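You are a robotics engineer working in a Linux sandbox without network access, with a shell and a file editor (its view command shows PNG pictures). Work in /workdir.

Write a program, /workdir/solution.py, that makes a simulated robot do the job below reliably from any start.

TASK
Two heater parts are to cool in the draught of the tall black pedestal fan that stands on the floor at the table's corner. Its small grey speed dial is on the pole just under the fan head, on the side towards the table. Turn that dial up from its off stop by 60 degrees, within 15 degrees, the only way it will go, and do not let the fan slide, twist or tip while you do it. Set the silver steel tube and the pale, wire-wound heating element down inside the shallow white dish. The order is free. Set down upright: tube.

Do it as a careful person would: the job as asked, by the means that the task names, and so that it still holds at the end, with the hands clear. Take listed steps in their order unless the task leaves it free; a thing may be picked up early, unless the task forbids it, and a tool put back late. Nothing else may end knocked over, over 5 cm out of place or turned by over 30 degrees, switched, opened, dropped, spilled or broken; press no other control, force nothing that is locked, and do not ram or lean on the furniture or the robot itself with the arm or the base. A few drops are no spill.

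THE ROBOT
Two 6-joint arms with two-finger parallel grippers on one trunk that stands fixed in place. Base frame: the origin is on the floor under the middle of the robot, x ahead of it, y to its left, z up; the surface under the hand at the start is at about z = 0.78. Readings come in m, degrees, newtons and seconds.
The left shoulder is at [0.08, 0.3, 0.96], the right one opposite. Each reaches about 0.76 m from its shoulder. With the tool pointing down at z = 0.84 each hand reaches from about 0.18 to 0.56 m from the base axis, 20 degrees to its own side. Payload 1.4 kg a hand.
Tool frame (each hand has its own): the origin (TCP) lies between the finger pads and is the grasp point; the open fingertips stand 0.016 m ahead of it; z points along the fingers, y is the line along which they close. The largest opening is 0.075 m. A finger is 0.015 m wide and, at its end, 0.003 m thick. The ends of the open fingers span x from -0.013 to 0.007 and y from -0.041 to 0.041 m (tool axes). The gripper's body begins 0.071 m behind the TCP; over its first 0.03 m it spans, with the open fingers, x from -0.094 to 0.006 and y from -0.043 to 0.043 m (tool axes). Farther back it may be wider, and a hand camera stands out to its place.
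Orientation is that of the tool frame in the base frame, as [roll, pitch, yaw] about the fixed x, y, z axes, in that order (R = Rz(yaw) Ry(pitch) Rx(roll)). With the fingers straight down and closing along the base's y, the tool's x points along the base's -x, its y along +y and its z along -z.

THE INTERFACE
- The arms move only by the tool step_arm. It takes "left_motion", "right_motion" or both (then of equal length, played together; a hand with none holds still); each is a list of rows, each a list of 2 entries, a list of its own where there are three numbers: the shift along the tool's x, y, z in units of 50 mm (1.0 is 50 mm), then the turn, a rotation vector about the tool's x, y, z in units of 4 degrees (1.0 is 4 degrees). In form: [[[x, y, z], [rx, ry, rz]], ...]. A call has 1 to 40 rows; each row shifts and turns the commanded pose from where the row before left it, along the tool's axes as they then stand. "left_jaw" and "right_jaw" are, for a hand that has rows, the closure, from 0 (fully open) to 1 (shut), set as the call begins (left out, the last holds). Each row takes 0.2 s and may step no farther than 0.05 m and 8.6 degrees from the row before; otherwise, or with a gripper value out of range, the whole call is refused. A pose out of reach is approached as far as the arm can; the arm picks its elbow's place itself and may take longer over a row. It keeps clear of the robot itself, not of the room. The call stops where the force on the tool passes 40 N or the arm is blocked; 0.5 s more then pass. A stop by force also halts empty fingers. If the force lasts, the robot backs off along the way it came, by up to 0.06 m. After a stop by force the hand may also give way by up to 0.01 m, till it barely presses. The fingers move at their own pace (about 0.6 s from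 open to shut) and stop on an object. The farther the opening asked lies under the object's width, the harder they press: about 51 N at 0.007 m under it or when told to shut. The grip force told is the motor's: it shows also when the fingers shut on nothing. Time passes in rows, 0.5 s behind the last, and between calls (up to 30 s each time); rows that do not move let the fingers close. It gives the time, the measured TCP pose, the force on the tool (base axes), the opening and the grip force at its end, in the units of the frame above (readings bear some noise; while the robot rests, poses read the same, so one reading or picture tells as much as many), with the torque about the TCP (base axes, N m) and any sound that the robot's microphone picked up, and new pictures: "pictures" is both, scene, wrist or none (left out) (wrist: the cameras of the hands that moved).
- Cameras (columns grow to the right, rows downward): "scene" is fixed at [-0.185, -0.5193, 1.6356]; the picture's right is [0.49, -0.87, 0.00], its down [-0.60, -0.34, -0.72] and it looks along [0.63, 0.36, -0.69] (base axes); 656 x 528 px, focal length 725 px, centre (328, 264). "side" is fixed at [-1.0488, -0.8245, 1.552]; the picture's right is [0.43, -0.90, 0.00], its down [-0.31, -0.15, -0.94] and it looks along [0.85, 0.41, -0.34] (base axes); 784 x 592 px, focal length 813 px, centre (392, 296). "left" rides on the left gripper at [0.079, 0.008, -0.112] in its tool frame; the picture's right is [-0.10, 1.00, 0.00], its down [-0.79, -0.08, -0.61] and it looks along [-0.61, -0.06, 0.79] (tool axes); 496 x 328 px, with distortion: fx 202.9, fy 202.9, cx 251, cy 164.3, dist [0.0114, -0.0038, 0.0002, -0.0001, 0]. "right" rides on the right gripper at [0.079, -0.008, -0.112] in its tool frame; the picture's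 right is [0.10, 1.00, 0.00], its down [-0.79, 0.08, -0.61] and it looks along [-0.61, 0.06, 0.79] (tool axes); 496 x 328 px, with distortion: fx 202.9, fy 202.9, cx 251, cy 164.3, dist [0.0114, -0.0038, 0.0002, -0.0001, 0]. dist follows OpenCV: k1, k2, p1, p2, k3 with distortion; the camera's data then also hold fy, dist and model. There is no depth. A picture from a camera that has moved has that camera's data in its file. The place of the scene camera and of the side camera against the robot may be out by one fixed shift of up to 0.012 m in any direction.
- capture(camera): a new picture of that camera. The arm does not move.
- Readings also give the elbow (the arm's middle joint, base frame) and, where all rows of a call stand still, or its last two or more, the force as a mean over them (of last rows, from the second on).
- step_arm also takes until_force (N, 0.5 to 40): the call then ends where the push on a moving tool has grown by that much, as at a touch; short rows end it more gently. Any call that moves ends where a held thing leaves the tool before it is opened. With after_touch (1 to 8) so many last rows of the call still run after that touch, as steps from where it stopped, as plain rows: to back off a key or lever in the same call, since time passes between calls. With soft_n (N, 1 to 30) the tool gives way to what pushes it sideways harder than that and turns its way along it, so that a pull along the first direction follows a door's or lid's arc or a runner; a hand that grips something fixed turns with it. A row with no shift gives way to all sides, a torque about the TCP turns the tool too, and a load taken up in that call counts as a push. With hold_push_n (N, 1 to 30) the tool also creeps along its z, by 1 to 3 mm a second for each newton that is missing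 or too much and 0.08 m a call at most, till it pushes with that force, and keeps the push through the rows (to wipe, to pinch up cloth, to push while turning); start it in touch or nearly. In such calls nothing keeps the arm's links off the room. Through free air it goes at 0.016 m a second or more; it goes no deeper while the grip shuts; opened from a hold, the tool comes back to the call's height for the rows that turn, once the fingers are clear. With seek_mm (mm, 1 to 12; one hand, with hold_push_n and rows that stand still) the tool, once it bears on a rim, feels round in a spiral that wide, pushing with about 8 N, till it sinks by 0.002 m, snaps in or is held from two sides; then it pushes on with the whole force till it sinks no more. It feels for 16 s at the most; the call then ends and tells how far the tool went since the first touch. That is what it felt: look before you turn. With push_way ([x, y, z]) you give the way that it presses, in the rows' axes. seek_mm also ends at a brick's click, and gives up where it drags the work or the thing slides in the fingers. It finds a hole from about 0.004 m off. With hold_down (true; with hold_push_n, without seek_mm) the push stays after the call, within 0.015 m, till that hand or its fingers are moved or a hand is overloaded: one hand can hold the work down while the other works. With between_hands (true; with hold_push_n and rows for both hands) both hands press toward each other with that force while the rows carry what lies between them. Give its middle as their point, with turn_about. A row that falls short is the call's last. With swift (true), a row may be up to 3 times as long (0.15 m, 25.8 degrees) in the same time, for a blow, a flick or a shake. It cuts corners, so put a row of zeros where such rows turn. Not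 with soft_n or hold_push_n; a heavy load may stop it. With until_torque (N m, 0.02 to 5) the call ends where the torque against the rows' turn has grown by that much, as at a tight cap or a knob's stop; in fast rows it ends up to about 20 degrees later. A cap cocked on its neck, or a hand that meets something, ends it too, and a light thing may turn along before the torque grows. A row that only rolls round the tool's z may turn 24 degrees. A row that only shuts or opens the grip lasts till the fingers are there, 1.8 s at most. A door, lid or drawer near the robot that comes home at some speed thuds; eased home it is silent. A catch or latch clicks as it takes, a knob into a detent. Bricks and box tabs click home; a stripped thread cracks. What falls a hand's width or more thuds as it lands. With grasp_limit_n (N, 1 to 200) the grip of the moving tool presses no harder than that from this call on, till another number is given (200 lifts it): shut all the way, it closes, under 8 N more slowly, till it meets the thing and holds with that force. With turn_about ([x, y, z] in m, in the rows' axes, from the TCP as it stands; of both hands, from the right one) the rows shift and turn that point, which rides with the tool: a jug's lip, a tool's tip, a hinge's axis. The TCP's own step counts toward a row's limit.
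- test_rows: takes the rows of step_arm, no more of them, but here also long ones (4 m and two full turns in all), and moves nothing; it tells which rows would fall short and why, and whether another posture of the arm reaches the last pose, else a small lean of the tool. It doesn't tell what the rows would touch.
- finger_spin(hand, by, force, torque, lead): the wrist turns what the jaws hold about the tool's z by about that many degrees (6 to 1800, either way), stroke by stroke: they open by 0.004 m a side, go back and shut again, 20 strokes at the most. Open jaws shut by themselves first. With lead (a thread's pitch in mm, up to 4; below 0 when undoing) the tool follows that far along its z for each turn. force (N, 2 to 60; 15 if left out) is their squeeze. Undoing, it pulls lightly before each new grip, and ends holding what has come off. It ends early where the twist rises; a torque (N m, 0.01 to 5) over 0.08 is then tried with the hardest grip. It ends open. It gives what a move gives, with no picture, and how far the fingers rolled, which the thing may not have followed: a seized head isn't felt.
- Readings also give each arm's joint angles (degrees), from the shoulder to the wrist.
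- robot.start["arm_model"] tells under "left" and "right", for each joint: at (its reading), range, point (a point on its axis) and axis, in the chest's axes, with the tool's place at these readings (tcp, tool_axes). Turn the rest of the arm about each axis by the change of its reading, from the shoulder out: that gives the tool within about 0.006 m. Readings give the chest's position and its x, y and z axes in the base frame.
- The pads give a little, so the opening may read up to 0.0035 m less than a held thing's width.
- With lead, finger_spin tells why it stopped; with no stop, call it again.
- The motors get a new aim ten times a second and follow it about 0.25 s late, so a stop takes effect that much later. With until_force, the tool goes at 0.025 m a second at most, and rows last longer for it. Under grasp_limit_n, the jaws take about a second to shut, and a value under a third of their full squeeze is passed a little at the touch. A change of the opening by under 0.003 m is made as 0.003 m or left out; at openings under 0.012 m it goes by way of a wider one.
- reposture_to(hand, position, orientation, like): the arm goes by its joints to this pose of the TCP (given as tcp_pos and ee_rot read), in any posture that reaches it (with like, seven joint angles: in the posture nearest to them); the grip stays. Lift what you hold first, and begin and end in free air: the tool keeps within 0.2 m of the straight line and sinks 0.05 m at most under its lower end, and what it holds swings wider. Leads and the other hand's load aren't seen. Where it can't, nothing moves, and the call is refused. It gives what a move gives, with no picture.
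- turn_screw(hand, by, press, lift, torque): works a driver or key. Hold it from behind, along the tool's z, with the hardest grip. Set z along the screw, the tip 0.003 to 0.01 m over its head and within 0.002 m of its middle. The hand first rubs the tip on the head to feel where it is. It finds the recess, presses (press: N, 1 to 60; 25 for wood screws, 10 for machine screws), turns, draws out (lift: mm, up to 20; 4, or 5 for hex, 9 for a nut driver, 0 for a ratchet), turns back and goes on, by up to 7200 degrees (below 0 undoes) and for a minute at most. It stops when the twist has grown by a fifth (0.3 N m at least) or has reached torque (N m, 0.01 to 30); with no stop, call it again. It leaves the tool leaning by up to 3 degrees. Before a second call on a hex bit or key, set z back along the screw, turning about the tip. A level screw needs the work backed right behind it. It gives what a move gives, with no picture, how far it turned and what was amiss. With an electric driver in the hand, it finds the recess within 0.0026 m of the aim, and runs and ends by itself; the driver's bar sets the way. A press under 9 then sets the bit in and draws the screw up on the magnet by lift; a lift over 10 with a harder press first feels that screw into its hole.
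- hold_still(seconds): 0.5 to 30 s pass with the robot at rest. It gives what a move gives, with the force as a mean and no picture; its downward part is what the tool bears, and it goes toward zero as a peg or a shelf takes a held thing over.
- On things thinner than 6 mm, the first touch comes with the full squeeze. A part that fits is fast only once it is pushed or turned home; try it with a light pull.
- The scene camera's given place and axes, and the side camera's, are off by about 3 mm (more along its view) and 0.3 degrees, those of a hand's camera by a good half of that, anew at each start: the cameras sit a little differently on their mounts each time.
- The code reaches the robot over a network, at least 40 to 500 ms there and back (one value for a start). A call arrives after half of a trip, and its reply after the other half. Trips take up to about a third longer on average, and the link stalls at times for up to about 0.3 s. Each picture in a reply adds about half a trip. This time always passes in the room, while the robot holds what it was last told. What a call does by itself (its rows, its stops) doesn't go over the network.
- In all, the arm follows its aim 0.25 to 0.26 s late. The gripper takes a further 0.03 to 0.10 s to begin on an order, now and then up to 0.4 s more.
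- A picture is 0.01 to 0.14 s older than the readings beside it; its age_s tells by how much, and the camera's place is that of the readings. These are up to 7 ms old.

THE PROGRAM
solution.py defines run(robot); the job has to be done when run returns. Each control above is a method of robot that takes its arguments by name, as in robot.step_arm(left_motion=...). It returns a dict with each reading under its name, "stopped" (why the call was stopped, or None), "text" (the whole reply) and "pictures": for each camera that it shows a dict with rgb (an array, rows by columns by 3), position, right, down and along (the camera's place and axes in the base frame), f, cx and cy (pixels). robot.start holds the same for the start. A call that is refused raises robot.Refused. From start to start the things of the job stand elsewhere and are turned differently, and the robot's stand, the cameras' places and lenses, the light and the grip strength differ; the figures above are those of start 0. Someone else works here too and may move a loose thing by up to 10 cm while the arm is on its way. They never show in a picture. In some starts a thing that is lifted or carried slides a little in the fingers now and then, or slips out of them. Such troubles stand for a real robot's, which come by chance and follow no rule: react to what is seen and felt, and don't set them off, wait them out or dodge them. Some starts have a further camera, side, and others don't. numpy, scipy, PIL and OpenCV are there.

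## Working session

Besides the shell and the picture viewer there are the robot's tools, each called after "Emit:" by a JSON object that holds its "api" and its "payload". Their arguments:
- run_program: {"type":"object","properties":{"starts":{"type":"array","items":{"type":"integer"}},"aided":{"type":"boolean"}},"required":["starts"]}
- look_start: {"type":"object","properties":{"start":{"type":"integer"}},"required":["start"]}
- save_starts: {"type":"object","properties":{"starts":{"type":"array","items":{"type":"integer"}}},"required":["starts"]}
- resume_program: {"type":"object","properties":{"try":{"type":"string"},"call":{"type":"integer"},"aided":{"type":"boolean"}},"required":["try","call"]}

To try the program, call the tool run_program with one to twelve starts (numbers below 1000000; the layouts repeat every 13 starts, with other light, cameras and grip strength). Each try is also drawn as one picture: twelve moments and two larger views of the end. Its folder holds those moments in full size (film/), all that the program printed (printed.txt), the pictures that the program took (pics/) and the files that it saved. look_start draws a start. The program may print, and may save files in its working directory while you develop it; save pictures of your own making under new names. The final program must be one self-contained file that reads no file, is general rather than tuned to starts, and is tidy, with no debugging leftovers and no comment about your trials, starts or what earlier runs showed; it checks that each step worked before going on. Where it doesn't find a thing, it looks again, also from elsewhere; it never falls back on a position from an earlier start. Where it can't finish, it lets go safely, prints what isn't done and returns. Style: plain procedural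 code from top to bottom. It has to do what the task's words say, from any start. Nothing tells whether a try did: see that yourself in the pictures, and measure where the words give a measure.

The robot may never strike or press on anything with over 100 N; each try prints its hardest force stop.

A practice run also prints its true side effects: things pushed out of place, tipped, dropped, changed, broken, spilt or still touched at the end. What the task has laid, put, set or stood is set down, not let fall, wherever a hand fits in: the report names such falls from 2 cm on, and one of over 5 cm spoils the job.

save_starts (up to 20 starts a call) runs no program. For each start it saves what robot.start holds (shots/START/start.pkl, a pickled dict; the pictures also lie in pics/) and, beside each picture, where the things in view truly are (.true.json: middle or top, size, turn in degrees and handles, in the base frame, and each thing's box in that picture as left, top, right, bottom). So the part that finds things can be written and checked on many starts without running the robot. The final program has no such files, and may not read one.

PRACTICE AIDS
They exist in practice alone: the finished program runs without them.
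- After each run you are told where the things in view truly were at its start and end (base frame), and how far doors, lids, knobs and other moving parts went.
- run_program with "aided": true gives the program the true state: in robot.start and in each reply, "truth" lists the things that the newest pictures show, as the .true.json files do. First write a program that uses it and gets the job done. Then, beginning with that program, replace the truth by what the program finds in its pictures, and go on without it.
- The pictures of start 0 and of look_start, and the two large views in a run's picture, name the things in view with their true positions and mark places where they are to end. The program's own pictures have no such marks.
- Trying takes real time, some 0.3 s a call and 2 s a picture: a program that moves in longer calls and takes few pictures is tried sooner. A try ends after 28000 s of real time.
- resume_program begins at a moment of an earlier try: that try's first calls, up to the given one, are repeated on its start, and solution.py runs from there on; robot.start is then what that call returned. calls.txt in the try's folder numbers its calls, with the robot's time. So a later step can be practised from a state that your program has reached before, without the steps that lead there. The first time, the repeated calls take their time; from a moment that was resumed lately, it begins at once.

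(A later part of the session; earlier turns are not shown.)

```bash
cd /workdir; cat src/p3.py src/p3b.py
```

```text
# ---------------------------------------------------------------- moving
# The job is one dictionary: the robot, its last reply, the belief, the objects found so far, the part that is held
# with the tool's pose in that part's frame, and for each hand the commanded pose, the way its joints last moved, and
# its joints at the last look.


def start_job(robot):
    reply = robot.start
    return {"robot": robot, "reply": reply, "belief": first_belief(reply), "known": [], "expected": THINGS,
            "held": None, "grip": None, "clicks": 0, "rng": np.random.default_rng(0),
            "command": {hand: read_pose(reply, hand) for hand in HANDS},
            "lean": {hand: np.zeros(6) for hand in HANDS},
            "looked": {hand: solve_joints(hand, read_pose(reply, hand)) for hand in HANDS}}


def place(job, name):
    return place_of(job["belief"][0], name)


def joints_read(job, hand):
    return solve_joints(hand, read_pose(job["reply"], hand))


def tool_pose(job, hand):
    return true_pose(job["belief"][0], hand, read_pose(job["reply"], hand))


def opening_of(job, hand):
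    return job["reply"][hand + "_width"]


def load_of(job):
    """Balls in the tool frame that cover the held part."""
    if job["held"] is None:
        return None
    balls = thing_balls(job["held"])
    return np.c_[carry(inverse(job["grip"]), balls[:, :3]), balls[:, 3]]


def own_body(job, hand):
    other = HANDS[hand == "right"]
    return [DECK, MAST] + arm_obstacles(other, joints_read(job, other), 0.03)


def surroundings(job, hand, room):
    """All that an arm must keep clear of. While a thing is missing, it may stand anywhere on the bench."""
    obstacles = obstacles_of(job["belief"][0], [name for name in job["known"] if name != job["held"]], room)
    if "bench" in job["known"] and set(job["expected"]) - set(job["known"]):
        obstacles.append(block(place(job, "bench"), [0, -BENCH_WIDTH, 0], [2.5, 0, TUBE_HEIGHT + DISH_FLOOR], room))
    return obstacles + own_body(job, hand)


def reach_margin(job, hand, poses):
    """The joints at these poses, and by how many degrees they keep within reach; one less for each missing mm."""
    q = solve_joints(hand, poses)
    margin = np.minimum(joint_margin(q), joint_margin(reading_joints(job["belief"][0], hand, poses)))
    return q, margin - 1000 * apart(link_frames(hand, q)[3], poses)[0]


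def leeway(job, hand, poses, opening):
    """How far the arm keeps from its surroundings at these poses (-1 where it cannot reach), and its joints there."""
    q, margin = reach_margin(job, hand, poses)
    free = np.full(margin.shape, -1.0)
    if np.any(margin > 4):
        free[margin > 4] = clearance(hand, q[margin > 4], opening, surroundings(job, hand, 0), load_of(job))
    return free, q


def send(job, hand, poses, opening=None, **options):
    """Command these poses, one a row unless a step is too long for that. Returns why the arm stopped, or None."""
    poses = np.concatenate([job["command"][hand][None], poses])
    metres, degrees = apart(poses[:-1], poses[1:])
    parts = np.maximum(metres / 0.048, degrees / 8.3).astype(int) + 1
    poses = np.concatenate([between(a, b, np.arange(1, n + 1) / n) for a, b, n in zip(poses, poses[1:], parts)])
    if opening is not None:
        options[hand + "_jaw"] = float(np.clip(1 - opening / FULL_OPENING, 0, 1))
    for batch in np.array_split(poses, (len(poses) + 39) // 40):
        steps = inverse(np.concatenate([job["command"][hand][None], batch[:-1]])) @ batch
        rows = np.stack([steps[:, :3, 3] / 0.05, np.degrees(rotvec(steps[:, :3, :3])) / 4], 1).tolist()
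        job["reply"] = reply = job["robot"].step_arm(**{hand + "_motion": rows}, **options)
        job["clicks"] += "click" in str(reply.get("heard"))
        lost = reply["stopped"] or apart(batch[-1], read_pose(reply, hand))[0] > 0.04
        job["command"][hand] = read_pose(reply, hand) if lost else batch[-1]
        if lost:
            debug("lost", job=job, hand=hand)
            return reply["stopped"] or "fell short"
    return None


def dead_band(hand, q):
    """How far each joint trails its command, in degrees: friction grows with the lever that a joint bears."""
    upper, fore, wrist, tool = (f[:2, 3] for f in link_frames(hand, q))
    levers = np.linalg.norm(tool - np.array([upper, fore, wrist]), axis=1)
    return np.r_[0.2, [0, 0.25, 0.3] + levers * [1.35, 0.6, 1.6], 0.3, 0.25]


def follow(job, hand, poses, speed=0.1, **options):
    """Lead the tool through these true poses, with a soft start and stop and with friction made up for."""
    q = np.vstack([joints_read(job, hand), reading_joints(job["belief"][0], hand, poses)])
    path = link_frames(hand, q)[3]
    metres, degrees = apart(path[:-1], path[1:])
    way = np.r_[0, np.cumsum(np.maximum(metres, degrees * max(0.003, speed / 30)) + 1e-9)]
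    count = int(np.ceil(way[-1] / (speed * 0.2))) + 2
    ramp = np.minimum(np.minimum(np.arange(count), np.arange(count)[::-1]) + 0.7, 2)
    q = np.stack([np.interp(np.r_[0, np.cumsum(ramp)] / ramp.sum() * way[-1], way, c) for c in q.T], -1)
    lean, aims = job["lean"][hand], []
    sag = solve_joints(hand, job["command"][hand]) - q[0] - lean * dead_band(hand, q[0])
    for before, after in zip(q, q[1:]):
        lean = np.clip(lean + (after - before) / 0.15, -1, 1)
        aims.append(after + sag + lean * dead_band(hand, after))
    job["lean"][hand] = lean
    return send(job, hand, link_frames(hand, np.array(aims))[3], **options)


def glide(job, hand, goal, speed=0.08, **options):
    return follow(job, hand, between(tool_pose(job, hand), goal, np.linspace(0.1, 1, 10)), speed, **options)


def settle(job, hand, goal, within=0.002, tries=3):
    """Lead the soft arm on until it has come to the goal. Returns the distance that is left."""
    for _ in range(tries):
        metres, degrees = apart(tool_pose(job, hand), goal)
        if (metres < within and degrees < 1.5) or glide(job, hand, goal, 0.04):
            break
    return apart(tool_pose(job, hand), goal)[0]


def set_jaws(job, hand, opening, rows=3, **options):
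    return send(job, hand, np.array([job["command"][hand]] * rows), opening, **options)


def travel(job, hand, goal, room=0.015, speed=0.18, **options):
    """Go to a pose round the obstacles. Returns whether the arm got there."""
    start, end = solve_joints(hand, np.array([tool_pose(job, hand), goal]))
    path = plan_joint_path(hand, start, end, opening_of(job, hand), surroundings(job, hand, room), load_of(job))
    return path is not None and not follow(job, hand, path, speed, **options)


def rise(job, hand):
    """Take the hand up and back in a straight line, just far enough to have room."""
    now = tool_pose(job, hand)
    back, up = combos(np.arange(0, 0.101, 0.02), np.arange(0, 0.161, 0.02))
    offsets = up[:, None] * Z + back[:, None] * unit((arm_base(hand) - now[:3, 3]) * [1, 1, 0])
    free = leeway(job, hand, shift(np.linspace(0, offsets, 7)) @ now, opening_of(job, hand))[0]
    worth = np.minimum(free[-1], 0.035) + 5 * np.minimum(free.min(0) - min(free[0, 0], 0.01), 0) - 0.05 * up - 0.08 * back
    if np.argmax(worth) > 0:
        glide(job, hand, shift(offsets[np.argmax(worth)]) @ now)


# ---------------------------------------------------------------- looking


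def photograph(job, hand, pictures="wrist"):
    """New pictures, with the arm at rest. The slack of its joints has changed by as much as they have moved."""
    send(job, hand, job["command"][hand][None], pictures=pictures)
    q = joints_read(job, hand)
    keep = min(0.9, np.exp(-np.linalg.norm(q - job["looked"][hand]) / 40))
    job["belief"] = loosen(job["belief"], SLOT[hand][6:12], keep, SLACK * np.sqrt(1 - keep ** 2))
    job["looked"][hand] = q
    return [make_view(job["reply"], name) for name in job["reply"]["pictures"]]


def camera_mount(job, hand):
    """The hand's camera in its tool frame."""
    start = job["robot"].start
    return inverse(read_pose(start, hand)) @ camera_frame(start["pictures"][hand])


def aim_camera(job, hand, target, eyes):
    """Tool poses, at random rolls, that put the camera at these places with the target in view above the fingers."""
    ahead, rng = unit(target - eyes), job["rng"]
    right = unit(np.cross(rng.normal(size=eyes.shape), ahead))
    rot = np.stack([right, np.cross(ahead, right), ahead], -1)
    rot = rot @ turn(X, -rng.uniform(0, 24, len(eyes))) @ turn(Y, rng.uniform(-25, 25, len(eyes)))
    return frame(rot, eyes) @ inverse(camera_mount(job, hand))


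def go_to_view(job, hand, target, eyes, merits, room, posture=None):
    """Bring the camera to the best of these places that has room and needs no strange posture."""
    poses = aim_camera(job, hand, target, eyes)
    free, q = leeway(job, hand, poses, opening_of(job, hand))
    strange = np.linalg.norm((q - (joints_read(job, hand) if posture is None else posture)) * [1, 1, 1, 1, 1, 0.5], axis=1)
    worth = merits - strange / 120 + 60 * np.minimum(free - room, 0) + np.minimum(joint_margin(q) - 20, 0) / 30
    return any(travel(job, hand, poses[i], room / 2) for i in np.argsort(-worth)[:4] if free[i] > room / 2)
# ---------------------------------------------------------------- finding the objects

FRESH = {name: [metres, metres, degrees, 0.0003, 0.05, 0.05] for name, metres, degrees in
         (("bench", 0.02, 2), ("fan", 0.015, 6), ("dish", 0.01, 5), ("element", 0.008, 6), ("tube", 0.008, 5))}


def guess_bench(belief, views):
    """Where the corner of a pale, colourless top fits best into a plan of the room at table height."""
    cells = np.stack(combos(*[np.arange(-130, 131) / 100] * 2, [TABLE_Z]), -1).reshape(261, 261, 3)
    plan = 0
    for view in views:
        low, high = view["image"].min(-1), view["image"].max(-1)
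        pale = np.clip((low - 1.5 * (high - low) - np.percentile(high, 95) + 0.7) / 0.2, -1, 1)
        plan = plan + sample((pale * view["free"]).astype(np.float32), project(view, camera_of(belief[0], view), cells))
    plan, pattern, options = plan.clip(-0.3, 1), np.full((140, 43), -1, np.float32), []
    pattern[20:, :33] = 1
    for yaw in range(-90, 91, 2):
        turned = (cells @ turn(Z, yaw).T)[..., :2]
        scores = cv2.filter2D(sample(plan, turned[..., ::-1] * 100 + 130), -1, pattern, None, (33, 20), 0, cv2.BORDER_CONSTANT)
        scores[np.linalg.norm(turned, axis=-1) > 0.8] = 0
        options.append((scores.max(), *turned.reshape(-1, 2)[np.argmax(scores)], yaw))
    return values_of(flat(*max(options)[1:]) @ flat(0, np.array([0, 0.02, 0.02, -0.02, -0.02]), [0, 3, -3, 3, -3], 0))


def guess_fan(belief, views):
    """Places for the fan: on the floor near the bench's corner, facing the bench."""
    x, y, swing = combos(np.arange(-0.4, 0.8, 0.025), np.arange(0.1, 0.8, 0.025), np.arange(-45, 46, 15))
    poses = place_of(belief[0], "bench") @ flat(x, y, np.degrees(np.arctan2(-0.18 - y, 0.5 - x)) + swing, -TABLE_Z)
    places = search(belief, views, "fan", values_of(poses), 0.025, 12, 3)
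    return [*places, *values_of(pose_of(places[0]) @ flat(0, 0, [-30, -15, 15, 30], 0))]


def guess_thing(belief, views, name, known):
    """Places for a loose thing on the bench or in the dish, clear of the known ones."""
    step, swing = {"dish": (0.016, 8), "tube": (0.008, 180), "element": (0.012, 10)}[name]
    x, y, yaw = combos(np.arange(0, 0.85, step), np.arange(-0.005, -BENCH_WIDTH, -step), np.arange(0, 180, 1.5 * swing))
    poses = place_of(belief[0], "bench") @ flat(x, y, yaw, 0)
    if name != "dish":
        if "dish" in known:
            poses[wall_gap(inverse(place_of(belief[0], "dish")) @ poses, name) > -0.015, 2, 3] += DISH_FLOOR
        poses = poses[gap(obstacles_of(belief[0], known, 0), carry(poses, thing_balls(name)[:, :3] + 0.005 * Z), 0) > 0.003]
    return search(belief, views, name, values_of(poses), step, swing)


def find(belief, views, name, known):
    """The state in which an object shows best in these pictures, with its found and its visible edges."""
    if name in THINGS:
        guesses = guess_thing(belief, views, name, known)
    else:
        guesses = guess_fan(belief, views) if name == "fan" else guess_bench(belief, views)
    fits = [align(assume(belief, SLOT[name], guess, FRESH[name]), views, [name], known + [name]) for guess in guesses]
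    belief, score, tally = max(fits, key=lambda fit: fit[1])
    debug("find", name, belief[0][SLOT[name]], round(score), tally[name].round(), [round(f[1]) for f in fits])
    return belief[0], *tally[name]


def study(job, views, wanted=()):
    """Bring the belief up to these pictures: search for the wanted objects that are missing or fit poorly, and give
    up the things that have left their places. Returns the names of the objects that show well."""
    before, untried, hints = job["belief"], list(wanted), []
    while True:
        known = job["known"]
        names = [name for name in known if name != job["held"]]
        job["belief"], _, tally = align(before, views, names, known, hints) if names else (before, 0, {})
        debug("tally", {name: t.round().tolist() for name, t in tally.items()})
        for name in [name for name in untried if name not in tally or tally[name][0] < 0.7 * tally[name][1] - 5]:
            if name != "bench" and "bench" not in known:
                return []
            untried.remove(name)
            others = [other for other in known if other != name]
            state, found, visible = find((job["belief"][0], job["belief"][1] + 0.1 * before[1]), views, name, others)
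            if found > max(25, (0.55 if name in THINGS else 0.4) * visible, 1.25 * tally.get(name, [0])[0] + 5):
                before = assume(before, SLOT[name], state[SLOT[name]], FRESH[name])
                job["known"], hints = others + [name], [state]
                break
        else:
            gone = [name for name in THINGS if name in wanted and name in names and tally[name][0] < 0.35 * tally[name][1] - 5]
            if not gone:
                return [name for name in names if tally[name][0] > max(12, 0.38 * tally[name][1])]
            job["known"] = [name for name in known if name not in gone]


def gauge_grip(job, hand, views):
    """See whether the held part has slid or swivelled between the fingers, and bring its place up to date."""
    name, tool, (state, cov) = job["held"], tool_pose(job, hand), job["belief"]
    slides = np.array([np.eye(4), shift(0.008 * X), shift(0.008 * Z), frame(turn(Y, 8), 0 * Z)])
    places = values_of(tool @ slides @ inverse(job["grip"]))
    modes, fits = (places[1:] - places[0] + 180) % 360 - 180, []
    for share, grid in ((0.1, np.zeros((1, 3))), (1, np.transpose(combos(*[[-1.1, 0, 1.1]] * 3)))):
        trial = assume((state, 1e-6 * cov), SLOT[name], places[0], [0.0008, 0.0008, 0.7, 0.0008, 0.5, 0.5], share * modes)
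        for camera in ("scene", "side"):
            trial = loosen(trial, SLOT[camera][3:], 1, 0.003)
        starts = np.repeat(trial[0][None], len(grid), 0)
        starts[:, SLOT[name]] += grid @ modes
        fits.append(max((refine(trial, start, views, [name], job["known"]) for start in starts), key=lambda fit: fit[1]))
    (_, stayed, _), (slid_belief, slid, tally) = fits
    found, visible = tally[name]
    debug("grip", round(stayed), round(slid), fits[0][2][name].round(), tally[name].round(), (values_of(inverse(tool) @ place_of(slid_belief[0], name) @ job["grip"]) * [1000, 1000, 1, 1000, 1, 1]).round(1))
    if slid > stayed + 3 + 0.1 * found and found > 0.5 * visible:
        job["grip"] = inverse(place_of(slid_belief[0], name)) @ tool
    job["belief"] = assume(job["belief"], SLOT[name], values_of(tool @ inverse(job["grip"])), FRESH[name])


def look(job, hand, wanted=(), pictures="wrist"):
    """Take pictures and study them. Returns the names of the objects that show well."""
    views = photograph(job, hand, pictures)
    for name in THINGS:
        job["belief"] = loosen(job["belief"], SLOT[name][:3], 1, [0.001, 0.001, 0.5])
    if holding(job, hand):
        gauge_grip(job, hand, views)
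    return study(job, views, wanted)


def nearest_hand(point):
    return min(HANDS, key=lambda hand: np.linalg.norm(point - arm_base(hand)))


def look_down_at(job, hand, target, wanted):
    """Look at a place on the bench from above, and with the fixed cameras."""
    offsets = job["rng"].uniform([-0.3, -0.3, 0.2], [0.3, 0.3, 0.34], (8000, 3))
    rise(job, hand)
    go_to_view(job, hand, target, target + offsets, -8 * np.linalg.norm(offsets[:, :2], axis=1), 0.035)
    return look(job, hand, wanted, "both")


def find_room(job):
    """Find the bench and the fan, and then make sure of them with the hand that is farther from the bench."""
    start = job["reply"]
    views = [make_view(start, name) for name in start["pictures"]]
    for attempt in range(4):
        study(job, views, OBJECTS[:2])
        if "fan" in job["known"]:
            break
        for hand in HANDS:
            glide(job, hand, shift(0.015 * Z) @ tool_pose(job, hand) @ frame(turn(Z, (-1) ** attempt * 20), 0 * Z))
        views = photograph(job, "left") + photograph(job, "right", "both")
    else:
        return False
    hand = HANDS[nearest_hand(place(job, "bench")[:3, 3]) == "right"]
    target = carry(place(job, "fan"), np.array([[0.05, 0, 1.08]]))
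    eyes = arm_base(hand) + job["rng"].uniform([0.05, -0.3, -0.1], [0.45, 0.3, 0.2], (8000, 3))
    if go_to_view(job, hand, target, eyes, -10 * np.abs(np.linalg.norm(eyes - target, axis=1) - 0.5), 0.045):
        views = views + photograph(job, hand)
    rough = job["belief"], job["known"]
    job["belief"], job["known"] = first_belief(start), []
    study(job, views, OBJECTS)
    if "fan" not in job["known"]:
        job["belief"], job["known"] = rough
    return True


def find_things(job, hand):
    """Search along the bench for the loose things that are missing; give up those that are nowhere to be seen."""
    for x, y in ((0.3, -0.15), (0.5, -0.18), (0.12, -0.15), (0.4, -0.08), (0.25, -0.25), (0.6, -0.12)):
        missing = [name for name in job["expected"] if name not in job["known"]]
        if missing:
            look_down_at(job, hand, carry(place(job, "bench"), np.array([[x, y, 0]]))[0], missing)
    job["expected"] = [name for name in THINGS if name in job["known"]]
```

```bash
cd /workdir; cat src/p4.py src/p5.py src/p6.py src/p9.py; cat dev/ex.py solution.py
```

```text
# ---------------------------------------------------------------- the dial
# The cage leaves no room in front of the dial, so the hand takes it by the rim from the side and swings round its axis.

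DIAL_TURN, DIAL_STROKE, DIAL_OPENING = 60, 22, 0.044


def dial_grip(job, side, swing, back=0.0):
    """The tool at the dial's rim, swung the way that turns it up; side 1 is the side of the OFF mark."""
    level = frame(turn(Z, -17 * side) @ np.array([-X, side * Z, side * Y]).T, [DIAL_OUT + 0.002, -side * (back + 0.001), 0])
    return place(job, "fan") @ frame(turn(X, -np.asarray(swing)), DIAL_Z * Z) @ level


def choose_dial_grip(job):
    """The hand, the side and the middle angle of the stroke that has the most room."""
    options, swings = [], np.arange(-25, 26, 2.5)
    for hand in HANDS:
        for side in (1, -1):
            poses = np.array([dial_grip(job, side, swings, back) for back in (0, 0.04, 0.08)])
            free, q = leeway(job, hand, poses, DIAL_OPENING)
            worth = (free + 0.0002 * np.minimum(joint_margin(q), 20)).min(0) - 0.003 * np.abs(q[0, :, 4]) / 45
            options += [(worth[i - 4:i + 5].min(), hand, side, swings[i]) for i in range(4, len(swings) - 4)]
    return max(options)


def watch_fan(job, hand):
    """Look at the fan with a hand's camera. Returns the picture, or None if the fan was not recognised in it."""
    views = photograph(job, hand)
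    belief, _, tally = align(job["belief"], views, ["fan"], job["known"])
    found, visible = tally["fan"]
    debug("fan", tally["fan"].round(), belief[0][SLOT["fan"]], belief[0][SLOT[hand]][:12].round(1))
    if found < max(12, 0.4 * visible):
        return None
    job["belief"] = belief
    return views[0]


def go_to_dial_view(job, hand, side, room):
    """Bring the camera to where it sees the face of the dial."""
    fan, knob = place(job, "fan"), np.array([DIAL_OUT, 0, DIAL_Z])
    offsets = job["rng"].uniform([0.02, 0.05, -0.12], [0.13, 0.24, 0.14], (12000, 3)) * [1, -side, 1]
    merits = np.log(offsets[:, 0] / (offsets ** 2).sum(1)) + 3 * offsets[:, 2]
    posture = solve_joints(hand, dial_grip(job, side, 0, 0.05))
    return go_to_view(job, hand, carry(fan, knob[None]), carry(fan, knob + offsets), merits, room, posture)


def pointer_angle(job, view):
    """The angle from OFF at which a bright line best matches the dial's face, and how well it does (up to 1)."""
    eye, face = eyes_of(job["belief"][0], view, "fan"), DIAL_OUT + DIAL_HALF + 0.0011
    disc = project(view, eye, facing(lathe(*[(r, face) for r in np.arange(0.002, 0.0101, 0.0005)]), DIAL_Z))
    angles, line = np.arange(-15, 196), beads([face, -0.002, 0], [face, -0.0105, 0], 12)
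    lines = project(view, eye, carry(frame(turn(X, -angles), DIAL_Z * Z), line))
    patterns = np.exp(-((disc - lines[:, :, None]) ** 2).sum(-1) / 2).sum(1)
    u, v = (disc - disc.mean(0)).T
    shading = np.linalg.qr(np.c_[np.ones(len(disc)), u, v, u * u, u * v, v * v])[0]
    seen, patterns = (unit(a - a @ shading @ shading.T) for a in (sample(view["image"], disc).mean(-1), patterns))
    return angles[np.argmax(patterns @ seen)], (patterns @ seen).max()


def read_dial(job, hand, side):
    """The dial's angle as its pointer shows it, or None."""
    for _ in range(4):
        view = watch_fan(job, hand) if go_to_dial_view(job, hand, side, 0.015) else None
        if view is not None:
            angle, sureness = pointer_angle(job, view)
            debug("pointer", angle, sureness)
            if sureness > 0.55:
                return angle
    return None


def stroke_dial(job, hand, side, middle, degrees):
    """Turn the dial by this much in short strokes. Returns how much of it the hand has made with a good grip."""
    count = int(np.ceil(abs(1.04 * degrees) / DIAL_STROKE))
    swings = middle + np.linspace(-0.52, 0.52, 9) * degrees / count
    if not travel(job, hand, dial_grip(job, side, swings[0], 0.08), 0.01):
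        return 0
    for back in (0.035, 0):
        if watch_fan(job, hand) is None or glide(job, hand, dial_grip(job, side, swings[0], back), 0.04):
            glide(job, hand, dial_grip(job, side, swings[0], 0.08))
            return 0
    watch_fan(job, hand)
    made, swing = 0, swings[0]
    for _ in range(count):
        if swing != swings[0] and follow(job, hand, dial_grip(job, side, swings[::-1][1:]), 0.04):
            break
        swing = swings[0]
        settle(job, hand, dial_grip(job, side, swing))
        set_jaws(job, hand, 0, 6, grasp_limit_n=30)
        debug("shut", job=job, hand=hand, goal=dial_grip(job, side, swing))
        held = abs(opening_of(job, hand) - 2 * DIAL_RADIUS) < 0.005
        if held:
            held, swing = not follow(job, hand, dial_grip(job, side, swings[1:]), 0.03), swings[-1]
        debug("swung", job=job, hand=hand, goal=dial_grip(job, side, swing))
        set_jaws(job, hand, DIAL_OPENING)
        if not held:
            break
        made += degrees / count
    glide(job, hand, dial_grip(job, side, swing, 0.08), 0.05)
    return made


def turn_dial(job):
    """Returns what is amiss, or None."""
    worth, hand, side, middle = choose_dial_grip(job)
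    if worth < -0.02:
        return "no hand reaches the dial"
    set_jaws(job, hand, DIAL_OPENING, 1)
    if not any(go_to_dial_view(job, hand, side, 0.035) and watch_fan(job, hand) for _ in range(4)):
        return "the dial was not found"
    angle = 0
    for _ in range(5):
        clicks = job["clicks"]
        made = stroke_dial(job, hand, side, choose_dial_grip(job)[3], DIAL_TURN - angle)
        seen, in_detent = read_dial(job, hand, side), job["clicks"] > clicks
        if seen is None and not in_detent:
            return "the dial's pointer could not be read"
        angle = angle + made if seen is None else seen
        if abs(angle - DIAL_TURN) < (20 if in_detent else 7):
            return None
    return f"the dial stands at about {angle:.0f} degrees"
# ---------------------------------------------------------------- choosing the grips and the spots
# A step takes a part to the dish, or to a spot on the bench where it can be gripped better. Six numbers from -1 to 1
# choose how: the tool's tilt, the grip's place along the part, the side that the tool comes from, the spot's x, y, yaw.

PART_WIDTH = {"element": 0.028, "tube": 2 * TUBE_RADIUS}
TAKE_ROOM, LEAVE_ROOM, HOVER = 0.028, 0.02, 0.048
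MARGINS = {"fan": (0.012, 0.05), "bench": (0.005, 0.035), "dish": (0.002, 0.025), "element": (0.004, 0.035), "tube": (0.005, 0.04)}


def grip_of(name, choice):
    """The tool's pose in the part's frame."""
    tilt, along, side = 70 * choice[..., 0], choice[..., 1:2], 180 * choice[..., 2]
    if name == "tube":
        return frame(turn(Z, side) @ turn(Y, 180 - tilt), (0.064 + 0.018 * along) * Z)
    return frame(turn(Z, 180 * np.round(side / 180)) @ turn(Y, 180 - tilt), 0.03 * along * X + 0.022 * Z)


def spot_of(job, goal, choice):
    x, y, yaw = np.moveaxis(choice[..., 3:], -1, 0)
    if goal == "dish":
        return place(job, goal) @ flat(0.07 * x, 0.05 * y, 180 * yaw, DISH_FLOOR)
    return place(job, goal) @ flat(0.35 + 0.27 * x, 0.1 * y - 0.18, 180 * yaw, 0)


def backed(pose, metres):
    """The tool drawn back from a pose, between straight up and along its fingers."""
    return shift(metres * unit(Z - pose[..., :3, 2])) @ pose


def strains(job, hand, steps, choices):
    """For each row of choices, how tight each of its margins is: 0 is ample, 1 is the least that will do."""
    def strain(margin, least, ample):
        return np.maximum(ample - margin, 0) / (ample - least)

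    def room_from(other, centres, radii):
        return gap(object_obstacles(other, np.eye(4), 0), carry(inverse(where[other]), centres), radii)

    where, rows = {name: place(job, name) for name in job["known"]}, []
    for index, ((name, goal), choice) in enumerate(zip(steps, np.swapaxes(choices, 0, 1))):
        in_hand, others = index == 0 and name == job["held"], [other for other in where if other != name]
        grip, spot, balls = job["grip"] if in_hand else grip_of(name, choice), spot_of(job, goal, choice), thing_balls(name)
        for pose, room, back in [(spot @ grip, LEAVE_ROOM, 0.05)] + [(where[name] @ grip, TAKE_ROOM, 0.07)] * (not in_hand):
            poses = np.array([pose, shift(HOVER * Z) @ pose, backed(pose, back)])
            q, margin = reach_margin(job, hand, poses)
            centres, radii = body_balls(hand, q, PART_WIDTH[name] + room)
            fingertips = np.linalg.norm(centres - poses[..., None, :3, 3], axis=-1, keepdims=True) < 0.045
            rows += [strain(margin.min(0), 5, 35), strain(gap(own_body(job, hand), centres, radii).min(0), 0, 0.04)]
            for other in others:
                points = centres + 0.025 * Z * fingertips if other == "bench" else centres
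                rows.append(strain(room_from(other, points, radii).min(0), *MARGINS[other]))
        for other in [other for other in others if other in THINGS and other != goal]:
            rows.append(strain(room_from(other, carry(spot, balls[:, :3]), balls[:, 3]), *MARGINS[other]))
        walls = wall_gap(inverse(where["dish"]) @ spot, name)
        rows += [strain(walls, 0.004, 0.028) if goal == "dish" else strain(-walls, 0, 0.05), 0.7 * np.abs(choice[:, 1])]
        where[name] = spot
    return np.transpose(rows)


def choose(job, hand, steps, seed=None, rounds=50):
    """Breed the best choices for these steps. Returns their cost, their tightest strain, and themselves."""
    rng = job["rng"]
    brood = rng.uniform(-1, 1, (600, len(steps), 6)) if seed is None else seed[None]
    pool, costs = brood[:0], np.zeros(0)
    for niche in np.linspace(0.9 if seed is None else 0, -0.3, rounds):
        pool, costs = np.concatenate([pool, brood]), np.r_[costs, (strains(job, hand, steps, brood) ** 3).sum(1)]
        pool, costs = pool[np.argsort(costs)[:200]], np.sort(costs)[:200]
        outdone = np.tril(np.abs(pool[:, None] - pool).max((2, 3)) < niche, -1).any(1)
        pool, costs = pool[~outdone][:24], costs[~outdone][:24]
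        parents = np.where(rng.random((200, len(steps))) < 0.15, *rng.integers(len(pool), size=(2, 200, 1)))
        sizes = np.exp(rng.uniform(-4, 0.3, (200, len(steps), 1))) * (rng.random((200, len(steps), 6)) < 0.4)
        brood = pool[parents, np.arange(len(steps))] + sizes * rng.normal(size=sizes.shape)
        brood[..., 2::3] = (brood[..., 2::3] + 1) % 2 - 1
        brood = brood.clip(-1, 1)
    return costs[0], strains(job, hand, steps, pool[:1]).max(), pool[0]


def plan_steps(job, hand, parts):
    """The steps and choices that get these parts into the dish with the most room; None if there is too little."""
    direct = [[(name, "dish") for name in order] for order in sorted({tuple(parts), tuple(parts[::-1])})]
    plans = []
    for options in (direct, [[(name, "bench")] + steps for name in parts for steps in direct]):
        for steps in options:
            cost, tightest, choices = choose(job, hand, steps)
            debug("plan", steps, round(cost, 2), round(tightest, 2), choices.round(2).tolist())
            plans.append((cost + 0.8 * len(steps) + 0.3 * (steps[-1][0] == "element"), tightest, steps, choices))
        cost, tightest, steps, choices = min(plans, key=lambda plan: plan[0] + 5 * (plan[1] > 1))
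        if tightest < 0.85:
            break
    return (steps, choices) if tightest < 1.1 else None
# ---------------------------------------------------------------- taking a part and setting it down


def near(a, b, metres, degrees):
    distance, angle = apart(a, b)
    return distance < metres and angle < degrees


def holding(job, hand):
    """Whether the part is still between the fingers. One that has slipped out must be searched for."""
    name = job["held"]
    if name is not None and abs(opening_of(job, hand) - PART_WIDTH[name]) > 0.008:
        debug("dropped", job=job, hand=hand)
        job["held"], job["known"] = None, [other for other in job["known"] if other != name]
    return job["held"] is not None


def take(job, hand, name, grip):
    """Grip a part and lift it. Returns whether it hangs in the fingers."""
    planned, opening = place(job, name) @ grip, PART_WIDTH[name] + TAKE_ROOM
    if not travel(job, hand, backed(planned, 0.07), opening=opening):
        return False
    for back in (0.035, 0):
        seen = name in look(job, hand, [name])
        goal = place(job, name) @ grip
        debug("take", back, seen, job=job, hand=hand, goal=goal)
        if not seen or not near(goal, planned, 0.02, 10) or settle(job, hand, backed(goal, back), 0.003) > 0.007:
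            glide(job, hand, backed(planned, 0.07), 0.05)
            return False
    set_jaws(job, hand, 0, 7, grasp_limit_n=25)
    debug("shut", job=job, hand=hand, goal=goal)
    if abs(opening_of(job, hand) - PART_WIDTH[name]) > 0.006:
        set_jaws(job, hand, opening)
        glide(job, hand, backed(planned, 0.07), 0.05)
        return False
    job["held"], job["grip"] = name, inverse(place(job, name)) @ tool_pose(job, hand)
    glide(job, hand, shift(HOVER * Z) @ goal, 0.05)
    debug("lifted", job=job, hand=hand, goal=goal)
    return holding(job, hand)


def lower_and_let_go(job, hand, spot):
    name, goal = job["held"], shift(-0.002 * Z) @ spot @ job["grip"]
    glide(job, hand, goal, 0.025)
    debug("down", job=job, hand=hand, goal=goal)
    if tool_pose(job, hand)[2, 3] > goal[2, 3] + 0.003:
        glide(job, hand, goal, 0.025)
        debug("down", job=job, hand=hand, goal=goal)
    if holding(job, hand):
        job["held"], job["belief"] = None, assume(job["belief"], SLOT[name], values_of(spot), FRESH[name])
    set_jaws(job, hand, PART_WIDTH[name] + LEAVE_ROOM, 4)
    debug("open", job=job, hand=hand, goal=goal)
    glide(job, hand, backed(tool_pose(job, hand), 0.06), 0.04)


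def put(job, hand, steps, choices):
    """Carry the held part low over the bench to its spot, watching it and the dish, and set it down."""
    name, heights = steps[0][0], [HOVER, 0.014]
    for _ in range(8):
        look(job, hand, ["dish"], "both")
        if job["held"] is None:
            return
        if "dish" not in job["known"]:
            find_things(job, hand)
            continue
        if strains(job, hand, steps, choices[None]).max() > 0.95 or len(heights) == 2:
            _, tightest, choices = choose(job, hand, steps, choices, 15)
            if tightest > 1.1:
                _, tightest, choices = choose(job, hand, steps)
            debug("spot", tightest, choices.round(2).tolist())
        spot = spot_of(job, steps[0][1], choices[0])
        goal, now = spot @ job["grip"], tool_pose(job, hand)
        debug("put", heights, job=job, hand=hand, goal=goal)
        if not near(shift((now - goal)[2, 3] * Z) @ goal, now, 0.02 if heights else 0.01, 15):
            if now[2, 3] < goal[2, 3] + HOVER - 0.015:
                glide(job, hand, shift((goal - now + HOVER)[2, 3] * Z) @ now, 0.05)
            travel(job, hand, shift(HOVER * Z) @ goal, 0.008, 0.1)
            heights = [0.014]
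        elif heights:
            settle(job, hand, shift(heights[-1] * Z) @ goal)
            heights = []
        else:
            return lower_and_let_go(job, hand, spot)


def in_dish(job, name):
    if name not in job["known"] or "dish" not in job["known"]:
        return False
    pose = inverse(place(job, "dish")) @ place(job, name)
    return wall_gap(pose, name) > -0.004 and pose[2, 2] > 0.98 and pose[2, 3] < DISH_FLOOR + 0.005


def move_parts(job):
    """Bring both parts into the dish, and see them there."""
    for _ in range(12):
        hand = nearest_hand(carry(place(job, "bench"), np.array([[0.3, -0.18, 0]]))[0])
        find_things(job, hand)
        if "dish" not in job["known"]:
            return
        seen = look_down_at(job, hand, place(job, "dish")[:3, 3], THINGS)
        parts = [name for name in PARTS if name in job["known"] and not in_dish(job, name)]
        if set(job["expected"]) - set(job["known"]):
            continue
        if not parts:
            return
        plan = plan_steps(job, hand, parts)
        if plan is None:
            return
        steps, choices = plan
        if take(job, hand, steps[0][0], grip_of(steps[0][0], choices[0])):
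            put(job, hand, steps, choices)


# ---------------------------------------------------------------- the job


def withdraw(job, hand):
    home = shift(0.05 * Z) @ read_pose(job["robot"].start, hand)
    rise(job, hand)
    if leeway(job, hand, home[None], opening_of(job, hand))[0][0] > 0.04:
        travel(job, hand, home)


def do_job(job):
    """Returns a list of what is not done. The dial comes last, so that no hand works near the running fan."""
    if not find_room(job):
        return ["the bench and the fan were not found"]
    move_parts(job)
    hand = choose_dial_grip(job)[1]
    amiss = turn_dial(job)
    withdraw(job, hand)
    move_parts(job)
    return [amiss] * bool(amiss) + [f"the {name} is not in the dish" for name in PARTS if not in_dish(job, name)]
def debug(*a, job=None, hand=None, goal=None):
    if job is not None:
        r = job["reply"]
        a += ("t", r["t"], r["stopped"], "F", r[hand + "_contact_force"], "w", r[hand + "_width"], r[hand + "_finger_force"], r.get("heard", ""))
        if goal is not None:
            now = tool_pose(job, hand)
            a += ("off", ((now[:3, 3] - goal[:3, 3]) * 1000).round(1), round(float(apart(goal, now)[1]), 1))
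    print(*a, file=open("debug.txt", "a"))
import sys; sys.path.insert(0,'/workdir/dev')
from tv import *
import traceback
class Rec:
    """logs calls, and the belief after each look"""
    def __init__(s,robot):
        s.r=robot; s.start=robot.start; s.Refused=robot.Refused; s.log=[('start',{},robot.start)]; s.looks=[]
    def __getattr__(s,n):
        f=getattr(s.r,n)
        def g(**k):
            r=f(**k); s.log.append((n,k,r)); return r
        return g
    def save(s):
        pickle.dump(s.log,open('log.pkl','wb')); pickle.dump(s.looks,open('looks.pkl','wb'))
def instrument(nodside=False):
    study0=main.study
    def study(job,views,wanted=()):
        R=job['robot']; before={k:v for k,v in job.items() if k not in('robot','reply')}; before=pickle.loads(pickle.dumps(before))
        out=study0(job,views,wanted); st=job['belief'][0]
        R.looks.append(dict(call=len(R.log)-1,before=before,state=st,known=list(job['known']),held=job['held'],wanted=list(wanted),seen=out))
        T=truth(job['reply'].get('truth',[])); s=''
        for k in THINGS:
            if k in T and k in job['known']:
                c=carry(place(job,k),np.array([[0,0,{'tube':.0475,'element':.0155,'dish':.017}[k]]]))[0]
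                s+=' %s %s'%(k[:2],((c-T[k]['centre'])*1000).round().astype(int).tolist())
        debug('LOOK',len(R.looks)-1,'call',len(R.log)-1,'t',job['reply']['t'],'seen',[n[:2] for n in out],s)
        return out
    main.study=study
import sys; sys.path.insert(0,'/workdir/dev')
from ex import *
def run(robot):
    robot=Rec(robot); instrument(); job=start_job(robot)
    try: print(do_job(job))
    except Exception: traceback.print_exc(file=sys.stdout)
    finally: robot.save()
```

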